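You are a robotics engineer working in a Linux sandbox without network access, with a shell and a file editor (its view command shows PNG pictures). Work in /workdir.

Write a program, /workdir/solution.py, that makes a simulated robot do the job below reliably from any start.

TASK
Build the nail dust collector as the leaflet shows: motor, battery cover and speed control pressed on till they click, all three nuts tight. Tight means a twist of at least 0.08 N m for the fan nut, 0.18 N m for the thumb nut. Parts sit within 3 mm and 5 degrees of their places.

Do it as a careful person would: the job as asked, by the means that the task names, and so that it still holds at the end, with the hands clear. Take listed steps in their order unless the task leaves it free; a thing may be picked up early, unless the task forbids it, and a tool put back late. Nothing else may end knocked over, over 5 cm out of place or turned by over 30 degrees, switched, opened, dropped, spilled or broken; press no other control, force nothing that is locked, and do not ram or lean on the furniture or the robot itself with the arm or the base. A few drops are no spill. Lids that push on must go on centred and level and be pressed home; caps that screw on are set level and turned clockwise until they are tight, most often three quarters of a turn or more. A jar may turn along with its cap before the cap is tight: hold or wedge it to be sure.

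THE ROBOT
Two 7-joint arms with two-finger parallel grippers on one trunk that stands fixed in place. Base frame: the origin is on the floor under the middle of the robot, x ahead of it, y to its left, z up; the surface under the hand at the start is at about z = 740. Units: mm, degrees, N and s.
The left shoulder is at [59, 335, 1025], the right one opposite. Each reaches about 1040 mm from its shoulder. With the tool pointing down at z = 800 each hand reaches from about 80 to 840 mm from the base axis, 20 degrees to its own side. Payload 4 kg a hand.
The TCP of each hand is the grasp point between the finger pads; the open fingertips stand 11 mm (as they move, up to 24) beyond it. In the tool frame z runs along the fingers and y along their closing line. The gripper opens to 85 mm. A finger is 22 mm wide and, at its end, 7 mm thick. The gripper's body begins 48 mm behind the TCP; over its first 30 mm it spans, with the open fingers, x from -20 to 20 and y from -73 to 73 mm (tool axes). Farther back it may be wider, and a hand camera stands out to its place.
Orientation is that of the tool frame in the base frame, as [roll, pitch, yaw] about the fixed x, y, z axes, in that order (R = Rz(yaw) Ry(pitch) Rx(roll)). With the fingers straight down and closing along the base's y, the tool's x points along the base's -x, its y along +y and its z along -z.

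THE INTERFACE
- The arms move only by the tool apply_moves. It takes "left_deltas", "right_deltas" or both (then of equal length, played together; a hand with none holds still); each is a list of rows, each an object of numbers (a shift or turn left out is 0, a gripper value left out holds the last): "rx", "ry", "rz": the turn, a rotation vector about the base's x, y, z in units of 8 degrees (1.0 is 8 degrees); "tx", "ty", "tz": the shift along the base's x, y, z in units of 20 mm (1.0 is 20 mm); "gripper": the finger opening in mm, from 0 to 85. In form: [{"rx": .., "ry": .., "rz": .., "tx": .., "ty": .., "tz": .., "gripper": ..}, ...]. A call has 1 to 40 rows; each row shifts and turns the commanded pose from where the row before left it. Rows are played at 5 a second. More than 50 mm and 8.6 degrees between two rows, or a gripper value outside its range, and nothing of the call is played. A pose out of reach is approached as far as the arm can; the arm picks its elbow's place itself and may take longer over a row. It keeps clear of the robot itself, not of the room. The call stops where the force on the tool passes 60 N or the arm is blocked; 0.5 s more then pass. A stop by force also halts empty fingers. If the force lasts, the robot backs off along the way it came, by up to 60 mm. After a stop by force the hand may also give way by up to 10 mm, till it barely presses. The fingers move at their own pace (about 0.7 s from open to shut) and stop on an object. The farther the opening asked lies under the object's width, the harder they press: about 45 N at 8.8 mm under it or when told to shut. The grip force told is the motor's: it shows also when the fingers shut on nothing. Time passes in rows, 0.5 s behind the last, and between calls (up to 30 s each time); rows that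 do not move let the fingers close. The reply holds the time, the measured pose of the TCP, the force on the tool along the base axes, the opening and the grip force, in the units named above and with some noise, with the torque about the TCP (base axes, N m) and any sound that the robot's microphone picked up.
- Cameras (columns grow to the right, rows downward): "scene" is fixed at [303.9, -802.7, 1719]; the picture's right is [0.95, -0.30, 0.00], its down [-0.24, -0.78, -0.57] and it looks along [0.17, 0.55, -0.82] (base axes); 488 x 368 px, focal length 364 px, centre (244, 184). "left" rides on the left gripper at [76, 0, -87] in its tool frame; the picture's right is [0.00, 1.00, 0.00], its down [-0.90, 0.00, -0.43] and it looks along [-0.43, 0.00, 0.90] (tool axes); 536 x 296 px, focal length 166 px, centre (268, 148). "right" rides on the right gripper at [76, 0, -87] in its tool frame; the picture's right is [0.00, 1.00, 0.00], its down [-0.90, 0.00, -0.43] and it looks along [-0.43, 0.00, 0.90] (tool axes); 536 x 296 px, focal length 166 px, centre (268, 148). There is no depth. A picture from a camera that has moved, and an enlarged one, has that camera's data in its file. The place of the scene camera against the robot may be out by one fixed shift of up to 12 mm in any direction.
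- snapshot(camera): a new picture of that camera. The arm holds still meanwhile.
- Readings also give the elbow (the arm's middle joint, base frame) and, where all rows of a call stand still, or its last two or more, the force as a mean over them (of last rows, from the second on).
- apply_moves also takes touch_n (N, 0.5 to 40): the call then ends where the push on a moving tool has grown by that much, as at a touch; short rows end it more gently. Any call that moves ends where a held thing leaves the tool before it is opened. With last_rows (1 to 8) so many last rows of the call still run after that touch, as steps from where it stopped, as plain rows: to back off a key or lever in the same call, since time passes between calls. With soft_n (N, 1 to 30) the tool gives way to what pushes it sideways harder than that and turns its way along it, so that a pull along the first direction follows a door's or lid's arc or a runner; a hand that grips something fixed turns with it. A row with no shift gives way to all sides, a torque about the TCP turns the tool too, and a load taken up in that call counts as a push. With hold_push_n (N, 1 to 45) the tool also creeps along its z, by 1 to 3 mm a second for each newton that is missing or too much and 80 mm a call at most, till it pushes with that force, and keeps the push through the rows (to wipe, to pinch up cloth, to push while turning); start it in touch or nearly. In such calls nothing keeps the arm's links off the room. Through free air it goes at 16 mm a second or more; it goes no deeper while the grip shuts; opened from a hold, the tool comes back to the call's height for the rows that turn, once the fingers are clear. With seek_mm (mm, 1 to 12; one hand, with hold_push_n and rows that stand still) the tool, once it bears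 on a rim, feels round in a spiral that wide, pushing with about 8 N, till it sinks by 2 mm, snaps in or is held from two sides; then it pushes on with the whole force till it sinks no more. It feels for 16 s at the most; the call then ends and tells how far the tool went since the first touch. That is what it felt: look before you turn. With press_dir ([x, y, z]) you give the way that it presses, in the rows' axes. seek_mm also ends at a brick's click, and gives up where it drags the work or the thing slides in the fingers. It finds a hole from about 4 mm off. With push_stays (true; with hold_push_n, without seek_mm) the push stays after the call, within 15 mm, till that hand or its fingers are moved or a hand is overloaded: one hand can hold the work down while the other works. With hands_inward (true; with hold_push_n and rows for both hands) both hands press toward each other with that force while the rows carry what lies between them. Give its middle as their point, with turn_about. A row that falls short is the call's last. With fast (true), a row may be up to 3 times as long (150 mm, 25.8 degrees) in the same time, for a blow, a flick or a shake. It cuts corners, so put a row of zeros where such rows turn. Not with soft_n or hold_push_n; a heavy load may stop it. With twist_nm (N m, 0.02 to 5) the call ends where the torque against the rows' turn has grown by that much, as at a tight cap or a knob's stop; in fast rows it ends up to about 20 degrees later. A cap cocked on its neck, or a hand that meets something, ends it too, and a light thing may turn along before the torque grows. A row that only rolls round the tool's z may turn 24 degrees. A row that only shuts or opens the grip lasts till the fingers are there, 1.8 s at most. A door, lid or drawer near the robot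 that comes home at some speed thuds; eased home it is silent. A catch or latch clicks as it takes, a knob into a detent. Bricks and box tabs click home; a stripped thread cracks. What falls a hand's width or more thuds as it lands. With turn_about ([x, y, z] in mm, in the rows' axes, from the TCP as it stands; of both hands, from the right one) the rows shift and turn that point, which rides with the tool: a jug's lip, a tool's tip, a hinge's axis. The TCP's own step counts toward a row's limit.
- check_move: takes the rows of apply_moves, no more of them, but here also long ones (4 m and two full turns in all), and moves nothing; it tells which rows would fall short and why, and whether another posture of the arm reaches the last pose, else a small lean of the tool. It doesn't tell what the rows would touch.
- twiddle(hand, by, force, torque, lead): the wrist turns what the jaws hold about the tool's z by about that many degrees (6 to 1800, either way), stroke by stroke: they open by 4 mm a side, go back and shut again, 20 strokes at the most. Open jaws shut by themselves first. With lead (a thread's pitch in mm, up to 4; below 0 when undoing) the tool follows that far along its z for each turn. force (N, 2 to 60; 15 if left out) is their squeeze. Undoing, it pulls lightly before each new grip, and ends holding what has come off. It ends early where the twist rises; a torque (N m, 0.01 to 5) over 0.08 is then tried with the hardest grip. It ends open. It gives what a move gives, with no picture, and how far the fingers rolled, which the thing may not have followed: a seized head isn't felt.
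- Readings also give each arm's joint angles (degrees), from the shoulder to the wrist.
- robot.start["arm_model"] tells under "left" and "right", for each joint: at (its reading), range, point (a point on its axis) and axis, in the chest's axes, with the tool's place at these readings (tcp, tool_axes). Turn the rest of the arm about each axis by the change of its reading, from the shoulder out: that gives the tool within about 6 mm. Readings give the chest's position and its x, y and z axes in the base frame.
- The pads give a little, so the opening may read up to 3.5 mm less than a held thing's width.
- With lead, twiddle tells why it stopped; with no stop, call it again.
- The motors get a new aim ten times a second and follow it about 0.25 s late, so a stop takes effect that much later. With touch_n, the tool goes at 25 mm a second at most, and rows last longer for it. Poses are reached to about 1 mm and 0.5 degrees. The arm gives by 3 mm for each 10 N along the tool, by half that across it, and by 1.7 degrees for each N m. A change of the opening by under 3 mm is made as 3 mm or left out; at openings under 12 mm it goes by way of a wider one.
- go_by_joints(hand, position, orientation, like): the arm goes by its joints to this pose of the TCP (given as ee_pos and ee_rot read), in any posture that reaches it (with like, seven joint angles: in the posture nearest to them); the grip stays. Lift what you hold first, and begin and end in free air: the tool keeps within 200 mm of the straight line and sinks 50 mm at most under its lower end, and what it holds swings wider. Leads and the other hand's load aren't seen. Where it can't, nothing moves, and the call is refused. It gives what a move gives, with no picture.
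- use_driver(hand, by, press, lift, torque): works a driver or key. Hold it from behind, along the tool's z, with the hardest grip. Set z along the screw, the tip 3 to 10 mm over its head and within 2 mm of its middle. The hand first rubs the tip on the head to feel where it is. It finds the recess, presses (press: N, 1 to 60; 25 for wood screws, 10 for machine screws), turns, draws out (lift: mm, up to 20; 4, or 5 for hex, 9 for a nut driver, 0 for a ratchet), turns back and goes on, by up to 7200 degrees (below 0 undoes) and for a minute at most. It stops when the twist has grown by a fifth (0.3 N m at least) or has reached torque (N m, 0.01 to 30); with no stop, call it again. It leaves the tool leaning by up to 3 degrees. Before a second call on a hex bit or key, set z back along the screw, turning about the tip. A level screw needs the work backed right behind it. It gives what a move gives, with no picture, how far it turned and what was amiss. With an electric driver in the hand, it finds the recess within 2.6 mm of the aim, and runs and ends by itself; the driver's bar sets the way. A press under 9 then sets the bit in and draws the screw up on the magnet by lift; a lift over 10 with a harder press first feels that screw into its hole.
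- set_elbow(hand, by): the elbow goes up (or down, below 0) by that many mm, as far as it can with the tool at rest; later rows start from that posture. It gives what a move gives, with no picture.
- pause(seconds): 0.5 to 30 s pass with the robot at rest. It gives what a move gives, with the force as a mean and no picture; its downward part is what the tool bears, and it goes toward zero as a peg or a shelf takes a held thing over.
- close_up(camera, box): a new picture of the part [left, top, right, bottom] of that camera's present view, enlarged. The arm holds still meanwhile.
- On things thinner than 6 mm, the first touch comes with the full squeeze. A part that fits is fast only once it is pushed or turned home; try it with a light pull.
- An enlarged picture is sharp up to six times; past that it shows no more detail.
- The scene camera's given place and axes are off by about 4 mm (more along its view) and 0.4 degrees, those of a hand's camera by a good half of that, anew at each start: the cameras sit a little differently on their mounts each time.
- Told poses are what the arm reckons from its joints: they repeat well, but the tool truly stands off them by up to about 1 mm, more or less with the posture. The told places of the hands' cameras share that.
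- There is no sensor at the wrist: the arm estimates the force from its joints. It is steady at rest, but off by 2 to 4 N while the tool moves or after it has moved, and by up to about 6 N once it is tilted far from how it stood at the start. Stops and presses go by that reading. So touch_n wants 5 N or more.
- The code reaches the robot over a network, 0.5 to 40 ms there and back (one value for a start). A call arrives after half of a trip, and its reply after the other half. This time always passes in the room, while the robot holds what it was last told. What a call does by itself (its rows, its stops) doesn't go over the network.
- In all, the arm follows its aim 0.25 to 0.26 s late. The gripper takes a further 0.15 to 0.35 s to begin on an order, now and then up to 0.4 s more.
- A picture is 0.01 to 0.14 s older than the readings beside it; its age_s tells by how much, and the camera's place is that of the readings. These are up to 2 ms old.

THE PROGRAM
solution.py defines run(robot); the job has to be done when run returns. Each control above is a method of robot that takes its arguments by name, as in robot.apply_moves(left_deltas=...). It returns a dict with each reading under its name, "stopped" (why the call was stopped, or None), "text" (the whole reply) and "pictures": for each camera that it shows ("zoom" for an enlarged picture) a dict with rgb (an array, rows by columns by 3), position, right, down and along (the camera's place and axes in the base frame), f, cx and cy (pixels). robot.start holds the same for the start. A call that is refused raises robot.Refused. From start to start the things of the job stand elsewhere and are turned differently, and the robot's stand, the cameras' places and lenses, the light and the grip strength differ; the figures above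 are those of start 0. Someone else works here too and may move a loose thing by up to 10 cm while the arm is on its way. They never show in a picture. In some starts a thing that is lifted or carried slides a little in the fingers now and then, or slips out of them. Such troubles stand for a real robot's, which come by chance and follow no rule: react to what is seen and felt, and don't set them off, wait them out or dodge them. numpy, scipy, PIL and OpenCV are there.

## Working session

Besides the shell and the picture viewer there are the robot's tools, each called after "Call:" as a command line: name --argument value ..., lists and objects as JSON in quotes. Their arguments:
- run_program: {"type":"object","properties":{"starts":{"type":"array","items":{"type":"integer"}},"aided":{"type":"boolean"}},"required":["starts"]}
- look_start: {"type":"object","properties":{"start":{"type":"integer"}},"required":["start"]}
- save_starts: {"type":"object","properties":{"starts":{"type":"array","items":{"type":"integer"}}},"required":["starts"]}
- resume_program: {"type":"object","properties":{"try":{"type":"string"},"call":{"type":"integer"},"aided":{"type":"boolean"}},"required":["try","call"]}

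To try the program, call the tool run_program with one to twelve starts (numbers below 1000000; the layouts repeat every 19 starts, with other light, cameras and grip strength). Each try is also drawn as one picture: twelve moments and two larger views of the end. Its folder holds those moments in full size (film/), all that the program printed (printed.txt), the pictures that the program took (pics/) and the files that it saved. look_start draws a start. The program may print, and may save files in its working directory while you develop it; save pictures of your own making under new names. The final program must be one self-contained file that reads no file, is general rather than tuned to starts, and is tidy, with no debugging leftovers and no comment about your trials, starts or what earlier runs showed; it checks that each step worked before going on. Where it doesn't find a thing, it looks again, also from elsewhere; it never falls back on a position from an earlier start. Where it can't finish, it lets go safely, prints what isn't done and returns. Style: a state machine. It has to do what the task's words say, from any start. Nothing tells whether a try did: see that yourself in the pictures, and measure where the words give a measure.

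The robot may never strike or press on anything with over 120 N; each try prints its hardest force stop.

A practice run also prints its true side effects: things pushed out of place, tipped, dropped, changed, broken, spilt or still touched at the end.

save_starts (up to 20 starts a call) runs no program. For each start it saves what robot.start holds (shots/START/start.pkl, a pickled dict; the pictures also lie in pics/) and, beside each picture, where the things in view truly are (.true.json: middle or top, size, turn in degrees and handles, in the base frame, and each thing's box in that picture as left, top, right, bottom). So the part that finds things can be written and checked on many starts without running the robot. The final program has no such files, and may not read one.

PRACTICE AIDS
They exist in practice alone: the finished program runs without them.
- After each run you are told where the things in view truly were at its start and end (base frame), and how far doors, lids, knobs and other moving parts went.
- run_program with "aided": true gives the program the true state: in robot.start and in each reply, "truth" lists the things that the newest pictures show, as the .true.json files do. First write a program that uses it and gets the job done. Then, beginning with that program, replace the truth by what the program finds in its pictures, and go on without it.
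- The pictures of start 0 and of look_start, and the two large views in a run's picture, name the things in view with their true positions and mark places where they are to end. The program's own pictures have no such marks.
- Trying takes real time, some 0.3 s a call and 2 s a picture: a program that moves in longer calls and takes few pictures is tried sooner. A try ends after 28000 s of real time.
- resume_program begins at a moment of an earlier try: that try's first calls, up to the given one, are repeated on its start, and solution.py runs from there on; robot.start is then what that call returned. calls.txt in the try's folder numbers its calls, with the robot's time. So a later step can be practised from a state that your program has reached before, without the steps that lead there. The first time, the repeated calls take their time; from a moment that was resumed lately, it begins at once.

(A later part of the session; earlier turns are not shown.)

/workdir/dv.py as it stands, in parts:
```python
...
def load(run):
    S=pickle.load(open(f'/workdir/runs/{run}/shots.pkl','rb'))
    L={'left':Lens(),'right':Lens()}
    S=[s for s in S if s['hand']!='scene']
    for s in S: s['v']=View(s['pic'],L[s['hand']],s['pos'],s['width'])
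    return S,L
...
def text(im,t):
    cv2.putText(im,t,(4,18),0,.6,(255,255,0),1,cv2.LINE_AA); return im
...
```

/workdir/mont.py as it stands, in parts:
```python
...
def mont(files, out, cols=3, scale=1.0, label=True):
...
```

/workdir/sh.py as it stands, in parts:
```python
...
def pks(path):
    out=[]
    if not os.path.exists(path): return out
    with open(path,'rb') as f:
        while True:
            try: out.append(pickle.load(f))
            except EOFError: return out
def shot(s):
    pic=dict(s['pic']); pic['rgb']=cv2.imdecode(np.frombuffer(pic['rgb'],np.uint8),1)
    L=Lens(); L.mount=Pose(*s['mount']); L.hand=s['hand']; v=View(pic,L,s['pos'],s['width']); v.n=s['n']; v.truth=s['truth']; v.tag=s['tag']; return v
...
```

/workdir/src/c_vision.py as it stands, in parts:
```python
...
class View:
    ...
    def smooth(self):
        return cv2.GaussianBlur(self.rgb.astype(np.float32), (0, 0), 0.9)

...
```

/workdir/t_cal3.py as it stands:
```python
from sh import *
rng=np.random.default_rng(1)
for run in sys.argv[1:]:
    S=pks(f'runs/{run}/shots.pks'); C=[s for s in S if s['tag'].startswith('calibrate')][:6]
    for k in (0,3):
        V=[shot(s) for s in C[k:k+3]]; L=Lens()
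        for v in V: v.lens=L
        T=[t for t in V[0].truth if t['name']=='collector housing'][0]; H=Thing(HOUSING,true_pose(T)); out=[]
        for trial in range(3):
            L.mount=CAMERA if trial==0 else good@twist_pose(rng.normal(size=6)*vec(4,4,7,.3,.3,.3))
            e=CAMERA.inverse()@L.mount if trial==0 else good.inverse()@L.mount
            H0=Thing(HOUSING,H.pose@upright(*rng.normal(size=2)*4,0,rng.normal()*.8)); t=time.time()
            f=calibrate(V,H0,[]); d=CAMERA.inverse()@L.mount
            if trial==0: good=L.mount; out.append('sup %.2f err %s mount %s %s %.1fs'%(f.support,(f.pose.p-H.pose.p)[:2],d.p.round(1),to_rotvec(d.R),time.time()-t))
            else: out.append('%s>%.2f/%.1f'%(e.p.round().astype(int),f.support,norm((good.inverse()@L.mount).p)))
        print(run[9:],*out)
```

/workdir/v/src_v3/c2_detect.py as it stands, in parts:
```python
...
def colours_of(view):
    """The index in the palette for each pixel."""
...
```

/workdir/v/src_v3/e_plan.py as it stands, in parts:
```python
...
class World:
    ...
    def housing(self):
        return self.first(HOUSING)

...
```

View /workdir/v/a.png

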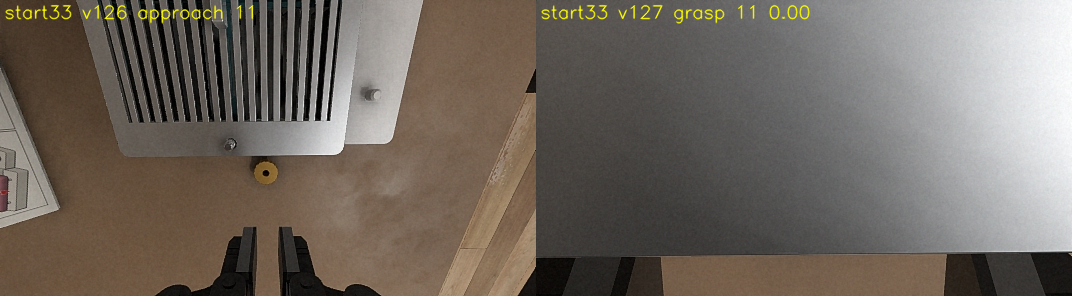

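```bash
cd /workdir && for r in 23 32; do echo "## $r"; awk '/== CARRY 1[12]/{c=1} c&&/TROUBLE Slipped/{f=1} f' runs/028_start$r/log.txt | grep -v "#" | grep "FIT.*thumb\|TROUBLE\|DISCOVER\|SLIDE" | head -9 | cut -c1-215; done
```

```text
## 23
1140.0 !! TROUBLE Slipped the part slipped out of the fingers
1144.9   DISCOVER 0.55 ['v123'] NEW thumb nut(426,-136,t0|e1 t180) cpu 0.1
1155.8   FIT  thumb nut v125 sup 0.77 seen 0.80 d [2.05, 0.2, 0.0] [0.0, 0.0, -0.0] at [ 428.5 -135.6  740. ] yaw -0.5 | truth-fit [-1.5, -1.4, 0.2] tilt 180 yaw -98.0 z [740.0, 752.0]
1161.0   FIT inhand thumb nut v126 sup 0.72 seen 0.66 d [-0.43, 0.24, 1.06] [-0.0, -0.0, 0.0] at [ 428.1 -135.8  738.9] yaw -0.5 | truth-fit [-1.1, -0.2, 1.3] tilt 180 yaw -98.0 z [740.0, 752.0]
1172.5   FIT inhand thumb nut v128 sup 0.80 seen 0.66 d [-1.12, -0.04, 0.93] [0.0, 0.6, 0.0] at [ 641.8 -194.4  850.8] yaw 126.9 | truth-fit [0.1, -0.5, 2.4] tilt 180 yaw 30.0 z [853.0, 865.0]
1172.5   FIT inhand thumb nut v128 sup 0.87 seen 0.67 d [-2.82, 0.02, 3.51] [0.0, -0.2, 0.0] at [ 643.8 -195.2  848.2] yaw 126.9 | truth-fit [-1.7, 0.2, 5.0] tilt 180 yaw 30.0 z [853.0, 865.0]
1172.5   SLIDE thumb nut False [-1.12, -0.04, 0.93] [0.0, 0.6, 0.0]
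1239.3 !! TROUBLE Trouble the thumb nut did not go in
1253.9   FIT inhand thumb nut v130 sup 0.75 seen 0.66 d [-1.16, 0.04, 1.0] [-0.0, 0.1, 0.0] at [ 476.6 -275.4  760.2] yaw -30.1 | truth-fit [-0.5, 0.4, 3.0] tilt 178 yaw -126.0 z [762.0, 775.0]
## 32
 941.0 !! TROUBLE Slipped the part slipped out of the fingers
 955.4   DISCOVER 0.55 ['v115'] NEW thumb nut(705,29,t0|e1 t180) cpu 0.2
 974.7   FIT  thumb nut v117 sup 0.80 seen 0.81 d [-2.41, 0.04, 0.0] [0.0, 0.0, -0.0] at [702.6  28.7 740. ] yaw -0.5 | truth-fit [1.4, 0.3, 0.2] tilt 180 yaw 68.0 z [740.0, 752.0]
 980.0   FIT inhand thumb nut v118 sup 0.78 seen 0.66 d [-0.26, 0.03, 1.44] [-0.0, 0.2, 0.0] at [703.   28.7 738.7] yaw -0.5 | truth-fit [1.0, 0.3, 1.5] tilt 180 yaw 68.0 z [740.0, 752.0]
 996.0   FIT inhand thumb nut v120 sup 0.86 seen 0.66 d [-1.16, 0.07, 0.79] [0.0, 0.7, -0.0] at [539.6  61.7 850.5] yaw -95.2 | truth-fit [0.3, -0.6, 1.7] tilt 180 yaw -27.0 z [852.0, 865.0]
 996.0   FIT inhand thumb nut v120 sup 0.88 seen 0.66 d [-2.63, 0.1, 3.22] [-0.0, -0.1, -0.0] at [540.4  60.  848. ] yaw -95.2 | truth-fit [-0.4, 1.0, 4.2] tilt 180 yaw -27.0 z [852.0, 865.0]
 996.0   SLIDE thumb nut False [-1.16, 0.07, 0.79] [0.0, 0.7, -0.0]
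1221.8 !! TROUBLE Trouble the thumb nut did not get tight
1237.8   FIT  thumb nut v122 sup 0.85 seen 0.65 d [-0.25, 0.48, -3.83] [0.0, 0.0, -0.0] at [539.6  62.8 825.4] yaw -95.2 | truth-fit [0.4, -0.8, 0.8] tilt 180 yaw 78.0 z [826.0, 838.0]
```

```bash
cd /workdir && grep "FIT  thumb nut" runs/028_start23/log.txt | head -2 | cut -c1-50; python3 sh.py 3 0.9 028_start23:125r,126r,128r 028_start32:117r,118r,122r 028_start23:$(grep "FIT  thumb nut" runs/028_start23/log.txt | head -1 | sed 's/.* v\([0-9]*\) .*/\1/')r,$(grep "FIT inhand thumb nut" runs/028_start23/log.txt | head -1 | sed 's/.* v\([0-9]*\) .*/\1/')r,$(grep "FIT  fan nut" runs/028_start23/log.txt | head -1 | sed 's/.* v\([0-9]*\) .*/\1/')r
```

```text
 944.3   FIT  thumb nut v114 sup 0.90 seen 0.82 d 
1119.4   FIT  thumb nut v119 sup 0.92 seen 0.72 d 
```

View /workdir/v/a.png

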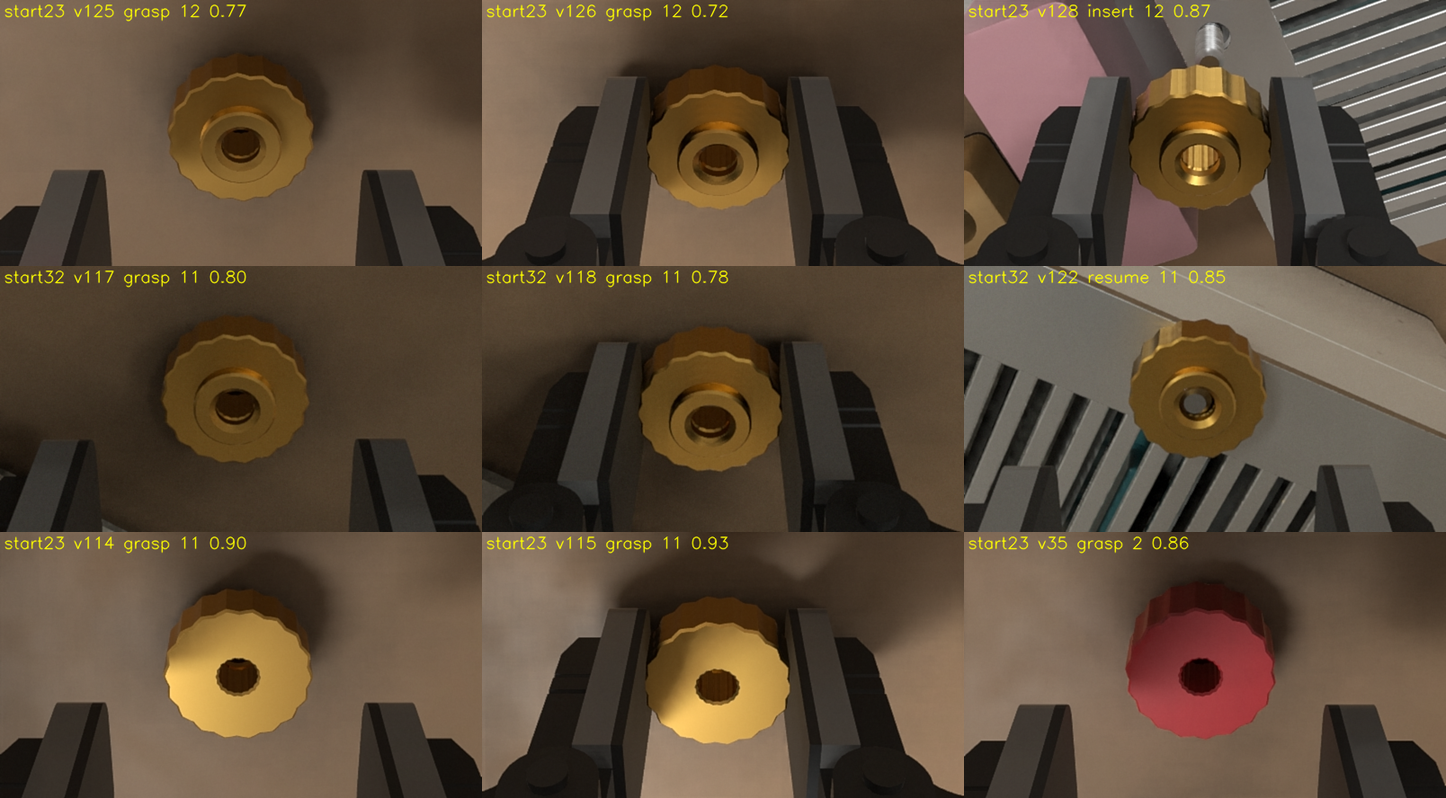

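```bash
cd /workdir && cat > mkdrops.py <<'E'
from sh import *
D=[]
for run in sorted(glob.glob('runs/027_start*')):
    S=[s for s in pks(run+'/shots.pks') if s['tag'].startswith('drop') and s['extra']]
    G={}
    for s in S: G.setdefault(s['tag'],[]).append(s)
    A=pks(run+'/shots.pks')
    for tag,g in G.items():
        if len(g)<4: continue
        t=g[0]['extra']['target']
        if t['centre'][2]<700: continue
        D.append(dict(run=run[5:],tag=tag,shots=g[:4],target=t,known=g[0]['extra']['known']))
pickle.dump(D,open('v/drops.pkl','wb'))
print(len(D)); print(D[0]['target'])
import collections
for name in sorted({d['target']['name'] for d in D}):
    print(name, ' '.join('%d:t%d/z%d'%(i,d['target']['tilt'],max(0,d['target']['foot_top_z'][0]-740)) for i,d in enumerate(D) if d['target']['name']==name))
E
python3 mkdrops.py
cat > shd.py <<'E'
from sh import *
D=pickle.load(open('v/drops.pkl','rb')); ims=[]
for a in sys.argv[3:]:
    i,k=a.split(':')
    for j in k:
        v=shot(D[int(i)]['shots'][int(j)]); im=v.rgb
        if int(j): im=im[:,120:416]
        else: im=cv2.resize(im,None,fx=296/im.shape[0],fy=296/im.shape[0],interpolation=cv2.INTER_AREA)
        ims.append(text(np.ascontiguousarray(im),'%s:%s t%d'%(i,j,D[int(i)]['target']['tilt'])))
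mont(ims,'v/a.png',int(sys.argv[1]),float(sys.argv[2]))
E
```

```text
94
{'name': 'fan motor', 'centre': [481.0, 79.0, 758.0], 'size': [36.0, 36.0, 44.0], 'yaw': -39.0, 'tilt': 90, 'foot_top_z': [733.0, 783.0]}
battery 3:t90/z18 4:t90/z0 5:t90/z0 16:t90/z0 17:t90/z20 18:t90/z0 27:t90/z18 28:t90/z0 29:t0/z42 39:t90/z0 40:t90/z0 41:t90/z0 53:t0/z83 54:t90/z0 55:t90/z0 62:t90/z20 73:t90/z0 74:t90/z0 75:t90/z0 79:t90/z38 80:t90/z39 84:t90/z0 85:t90/z0
battery cover 6:t0/z0 42:t90/z0 56:t0/z0 63:t180/z0 76:t167/z0
fan motor 0:t90/z0 13:t0/z0 24:t0/z0 36:t0/z0 50:t0/z0 81:t90/z0 92:t90/z0
fan nut 2:t0/z0 15:t0/z0 26:t90/z3 38:t0/z6 52:t0/z83 61:t152/z4 72:t90/z1 78:t0/z52 83:t0/z6
fan wheel 1:t0/z0 14:t0/z0 25:t167/z0 37:t0/z0 51:t0/z13 60:t0/z0 71:t180/z6 77:t2/z0 82:t12/z70 93:t0/z0
pleated filter 7:t15/z0 8:t0/z0 20:t0/z0 21:t7/z0 31:t37/z5 32:t0/z0 44:t0/z0 45:t37/z5 58:t0/z83 59:t90/z0 65:t167/z0 66:t41/z5 87:t0/z0 88:t170/z0
speed control 19:t88/z0 30:t180/z0 43:t88/z47 57:t0/z42 64:t88/z0 86:t0/z0
thumb nut 10:t90/z1 11:t0/z6 23:t0/z92 34:t56/z0 47:t180/z34 48:t90/z0 68:t32/z47 69:t0/z0 90:t0/z0 91:t180/z0
top grille 9:t0/z0 22:t0/z0 33:t0/z0 46:t11/z70 67:t11/z76 89:t7/z0
wrist pad 12:t8/z0 35:t0/z0 49:t10/z0 70:t0/z0
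```

```bash
cd /workdir && python3 shd.py 6 0.8 19:12 30:12 43:1 57:1 26:1 61:1 72:12 10:1 34:1 48:1 91:1 42:12 63:12 25:12 71:1 82:1 65:1 88:1 59:1 31:1 4:12 79:1 12:1
```

```text
(no output)
```

View /workdir/v/a.png

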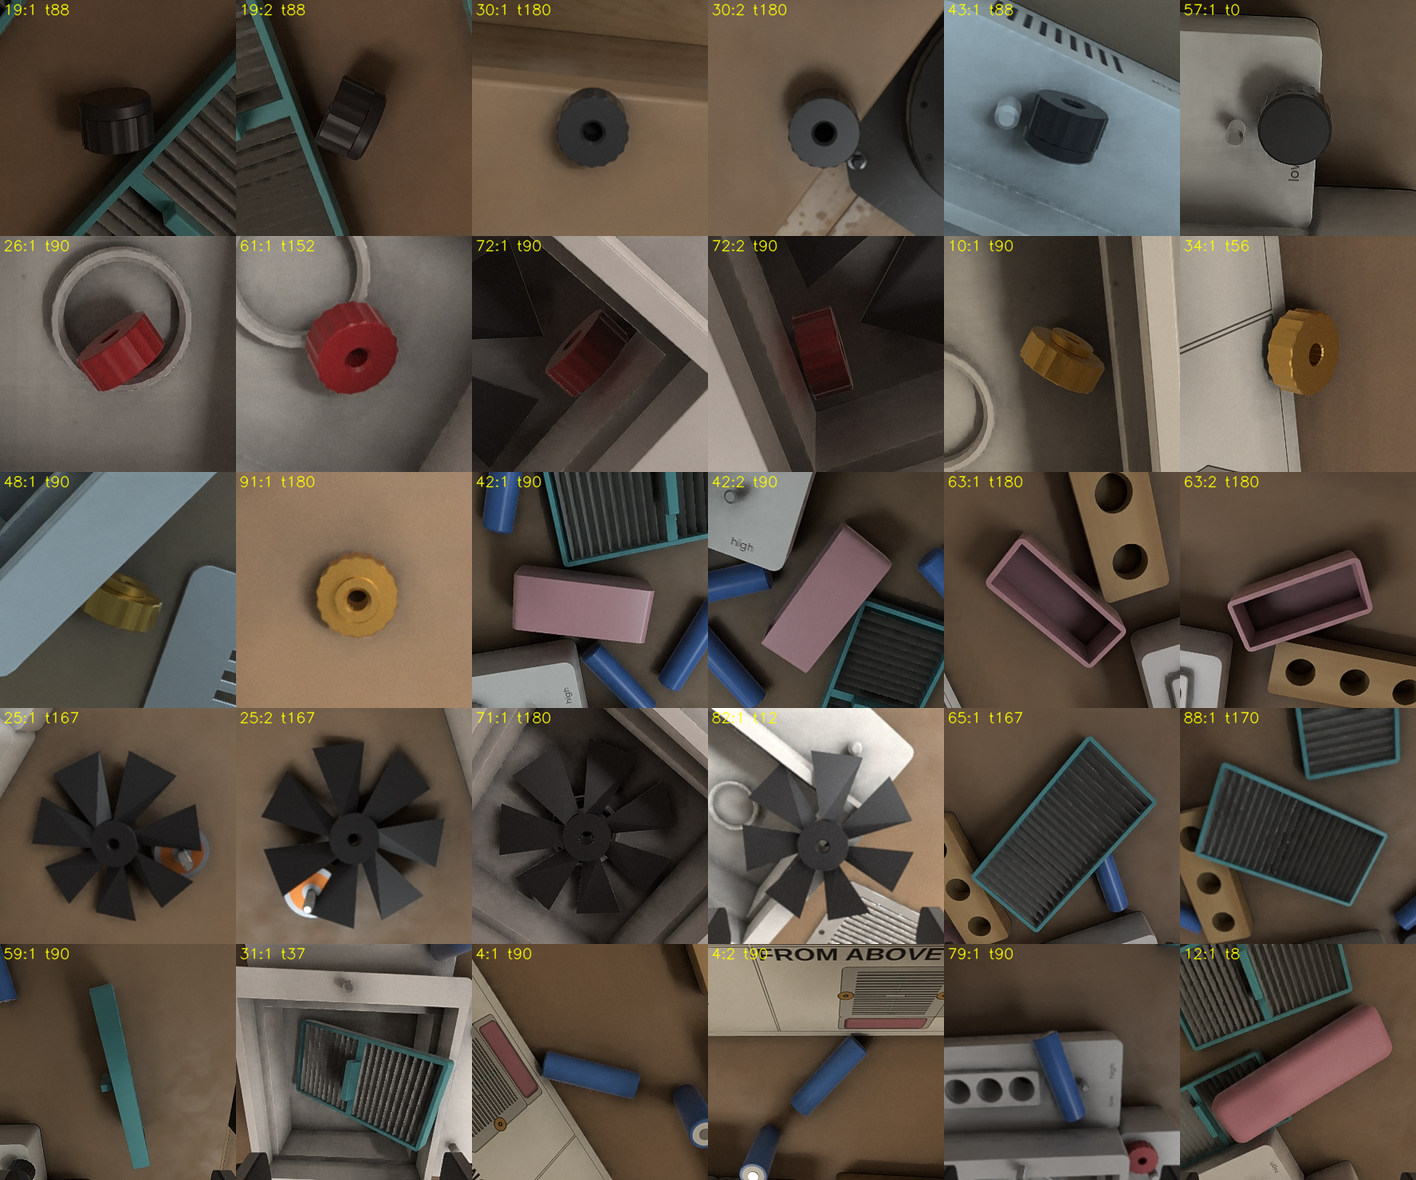

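```bash
cd /workdir
grep -B12 -A6 -m1 "no room" runs/028_start22/log.txt | grep -v "#" | cut -c1-200; echo; grep -v "#" runs/028_start36/log.txt | grep -A8 "Slipped" | cut -c1-200; n=$(grep -A8 Slipped runs/028_start36/log.txt | grep -o "v[0-9]*'" | head -1); grep -h -B1 "TROUBLE Slipped" runs/028_start*/log.txt | grep "#" | cut -c1-110
```

```text
 562.8 == RELEASE 4 battery
 565.9 == CHECK 4 battery
 568.1   FIT  housing v57 sup 0.85 seen 0.66 d [-0.29, -0.32, 0.0] [0.0, 0.0, -0.0] at [540.7  34.8 740. ] yaw -0.0 | truth-fit [-0.7, -0.8, -0.2] tilt 0 yaw -90.0 z [740.0, 837.0]
 568.1   FIT  battery v58 sup 0.88 seen 0.50 d [0.53, -0.36, 0.0] [0.0, 0.0, 0.0] at [565.3 -89.1 745. ] yaw 45.0 | truth-fit [-0.3, 0.1, 0.0] tilt 0 yaw -122.0 z [745.0, 810.0]
 568.1 == PLAN 5 battery
 568.1 !! TROUBLE Trouble there was no room to take the battery
 568.1 == RECOVER 5 battery
 568.1 == PLAN 5 battery
 568.1 == SURVEY 5 battery

 682.1 !! TROUBLE Slipped the part slipped out of the fingers
 682.1 == RECOVER 5 battery
 682.1 == PLAN 5 battery
 682.1 == SURVEY 5 battery
 684.8   REVIEW  ['v67'] LACK battery cpu 0.6
 684.8   DISCOVER 0.55 ['v67'] NEW battery(593,182,t90|e1 t90) cpu 0.2
 684.8 == PLAN 5 battery
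 684.8 !! TROUBLE Trouble there was no room to take the battery
 684.8 == RECOVER 5 battery
 788.6    #498 r go_by   -> [ 440.9 -142.8  918.4] yaw 86.1 ln 0.3 F [-0.2 -0.5 -0.5] Mz -0.05 w 0.0/31 q[ 25 
1140.0    #721 r apply 5r d(0.0 0.0 115.9 rz0)  -> [418.2 -81.6 858.4] yaw 29.4 ln 0.3 F [ 0.6 -0.7 -0.7] Mz 0
 699.4    #426 r apply 5r d(0.0 0.0 114.0 rz0)  -> [ 501.  -464.5  909.4] yaw -82.2 ln 0.1 F [-1.9 -1.  -1.5] 
 874.3    #574 l apply 5r d(0.0 0.0 114.0 rz0)  -> [598.8 329.6 900.7] yaw 33.8 ln 0.3 F [ 1.1  0.4 -0.9] Mz -
 941.0    #625 l apply 5r d(0.0 0.0 115.5 rz0)  -> [653.  -77.7 869.1] yaw -0.6 ln 3.0 F [-0.2 -0.3 -0.9] Mz 0
 682.1    #404 l go_by   -> [594.6 165.  957.8] yaw -10.1 ln 0.4 F [ 0.9 -2.1 -1.5] Mz 0.13 w 7.1/0 q[17 38  0
```

```bash
cd /workdir && grep -v "#" runs/028_start22/log.txt | grep "DISCOVER\|GONE\|MOVE" | head -14 | cut -c1-420
```

```text
  34.2   DISCOVER 0.55 ['v0', 'v1', 'v2', 'v3'] NEW housing(541,34,t0|e1 t0) leaflet(736,-73,t0|-) cpu 11.1
  99.6   DISCOVER 0.55 ['v0', 'v1', 'v2', 'v3'] NEW grille(587,278,t0|e2 t0) wrist pad(574,-515,t0|e1 t0) filter(366,-208,t0|e1 t0) filter(446,-334,t0|e2 t0) battery rack(624,-208,t0|e5 t0) battery(377,-35,t0|e2 t0) battery(634,-139,t0|e3 t0) battery(677,100,t0|e2 t0) fan wheel(376,383,t0|e2 t0) battery cover(624,-391,t0|e0 t0) fan motor(306,-42,t90|e1 t90) speed control(367,28,t0|e1 t0) thumb nut(272,-115,t0|e1 t0) 
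  99.6   MOVE left fan motor to [435.  242.6 758. ] from [306.2 -41.8 758. ] lean 0 > 0 w 36 cpu 4.1
 151.7   MOVE left fan motor to [435.  242.6 740. ] from [435.  242.6 758. ] lean 35 > 55 w 36 cpu 2.9
 197.4   MOVE left fan motor final from [435.  242.6 740. ] lean 0 > 0 w 36 cpu 0.3
 260.0   MOVE left fan wheel final from [375.6 382.7 740. ] lean 0 > 0 w 30 cpu 0.3
 303.7   MOVE right fan nut final from [ 319.7 -120.5  740. ] lean 0 > 0 w 25 cpu 0.1
 472.4   MOVE right battery final from [376.6 -34.8 740. ] lean 0 > 0 w 18 cpu 1.3
 517.0   MOVE right battery final from [ 634.  -138.8  740. ] lean 0 > 0 w 18 cpu 0.9
 525.3   REVIEW  ['v50'] GONE battery(677,100,t0|e2 t0) NEW battery(679,155,t90|e24 t0) cpu 1.4
 525.3   MOVE right battery final from [ 634.  -138.8  740. ] lean 0 > 0 w 18 cpu 0.4
 579.9   DISCOVER 0.55 ['v59'] NEW battery(677,100,t0|e2 t0) cpu 0.2
 579.9   MOVE left battery final from [677.5  99.5 740. ] lean 0 > 0 w 18 cpu 0.4
 627.4   MOVE right battery cover final from [ 624.  -390.6  740. ] lean 0 > 0 w 34 cpu 0.1
```

```bash
cd /workdir && cat > t_dark.py <<'E'
from sh import *
D=pickle.load(open('v/drops.pkl','rb')); ims=[]
COL=np.uint8([(120,80,40),(200,200,200),(220,180,110),(255,220,0),(255,0,0),(255,150,200),(0,0,255),(0,200,200),(0,0,0)])
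for a in sys.argv[1:]:
    i,j=map(int,a.split(':')); d=D[i]; V=[shot(s) for s in d['shots']]
    for v in V: v.lens.table_hue=None
    colours_of(V[0]); V[j].lens.table_hue=V[0].lens.table_hue; v=V[j]
    c=colours_of(v); g=v.smooth.mean(2); tb=np.median(V[0].smooth.mean(2)[colours_of(V[0])==0])
    ims+=[text(np.ascontiguousarray(v.rgb[:,120:416]),a),np.ascontiguousarray(COL[c][:,120:416]),np.ascontiguousarray(cv2.applyColorMap(np.uint8(np.clip(g/tb*100,0,255)),cv2.COLORMAP_JET)[:,120:416,::-1])]
mont(ims,'v/a.png',9,.55)
E
python3 t_dark.py 19:1 43:1 57:1 64:2 0:1 13:2 81:1 92:1 82:1 71:1 46:1 89:1 10:1 48:1 68:1 72:1 31:1 12:1
```

```text
(no output)
```

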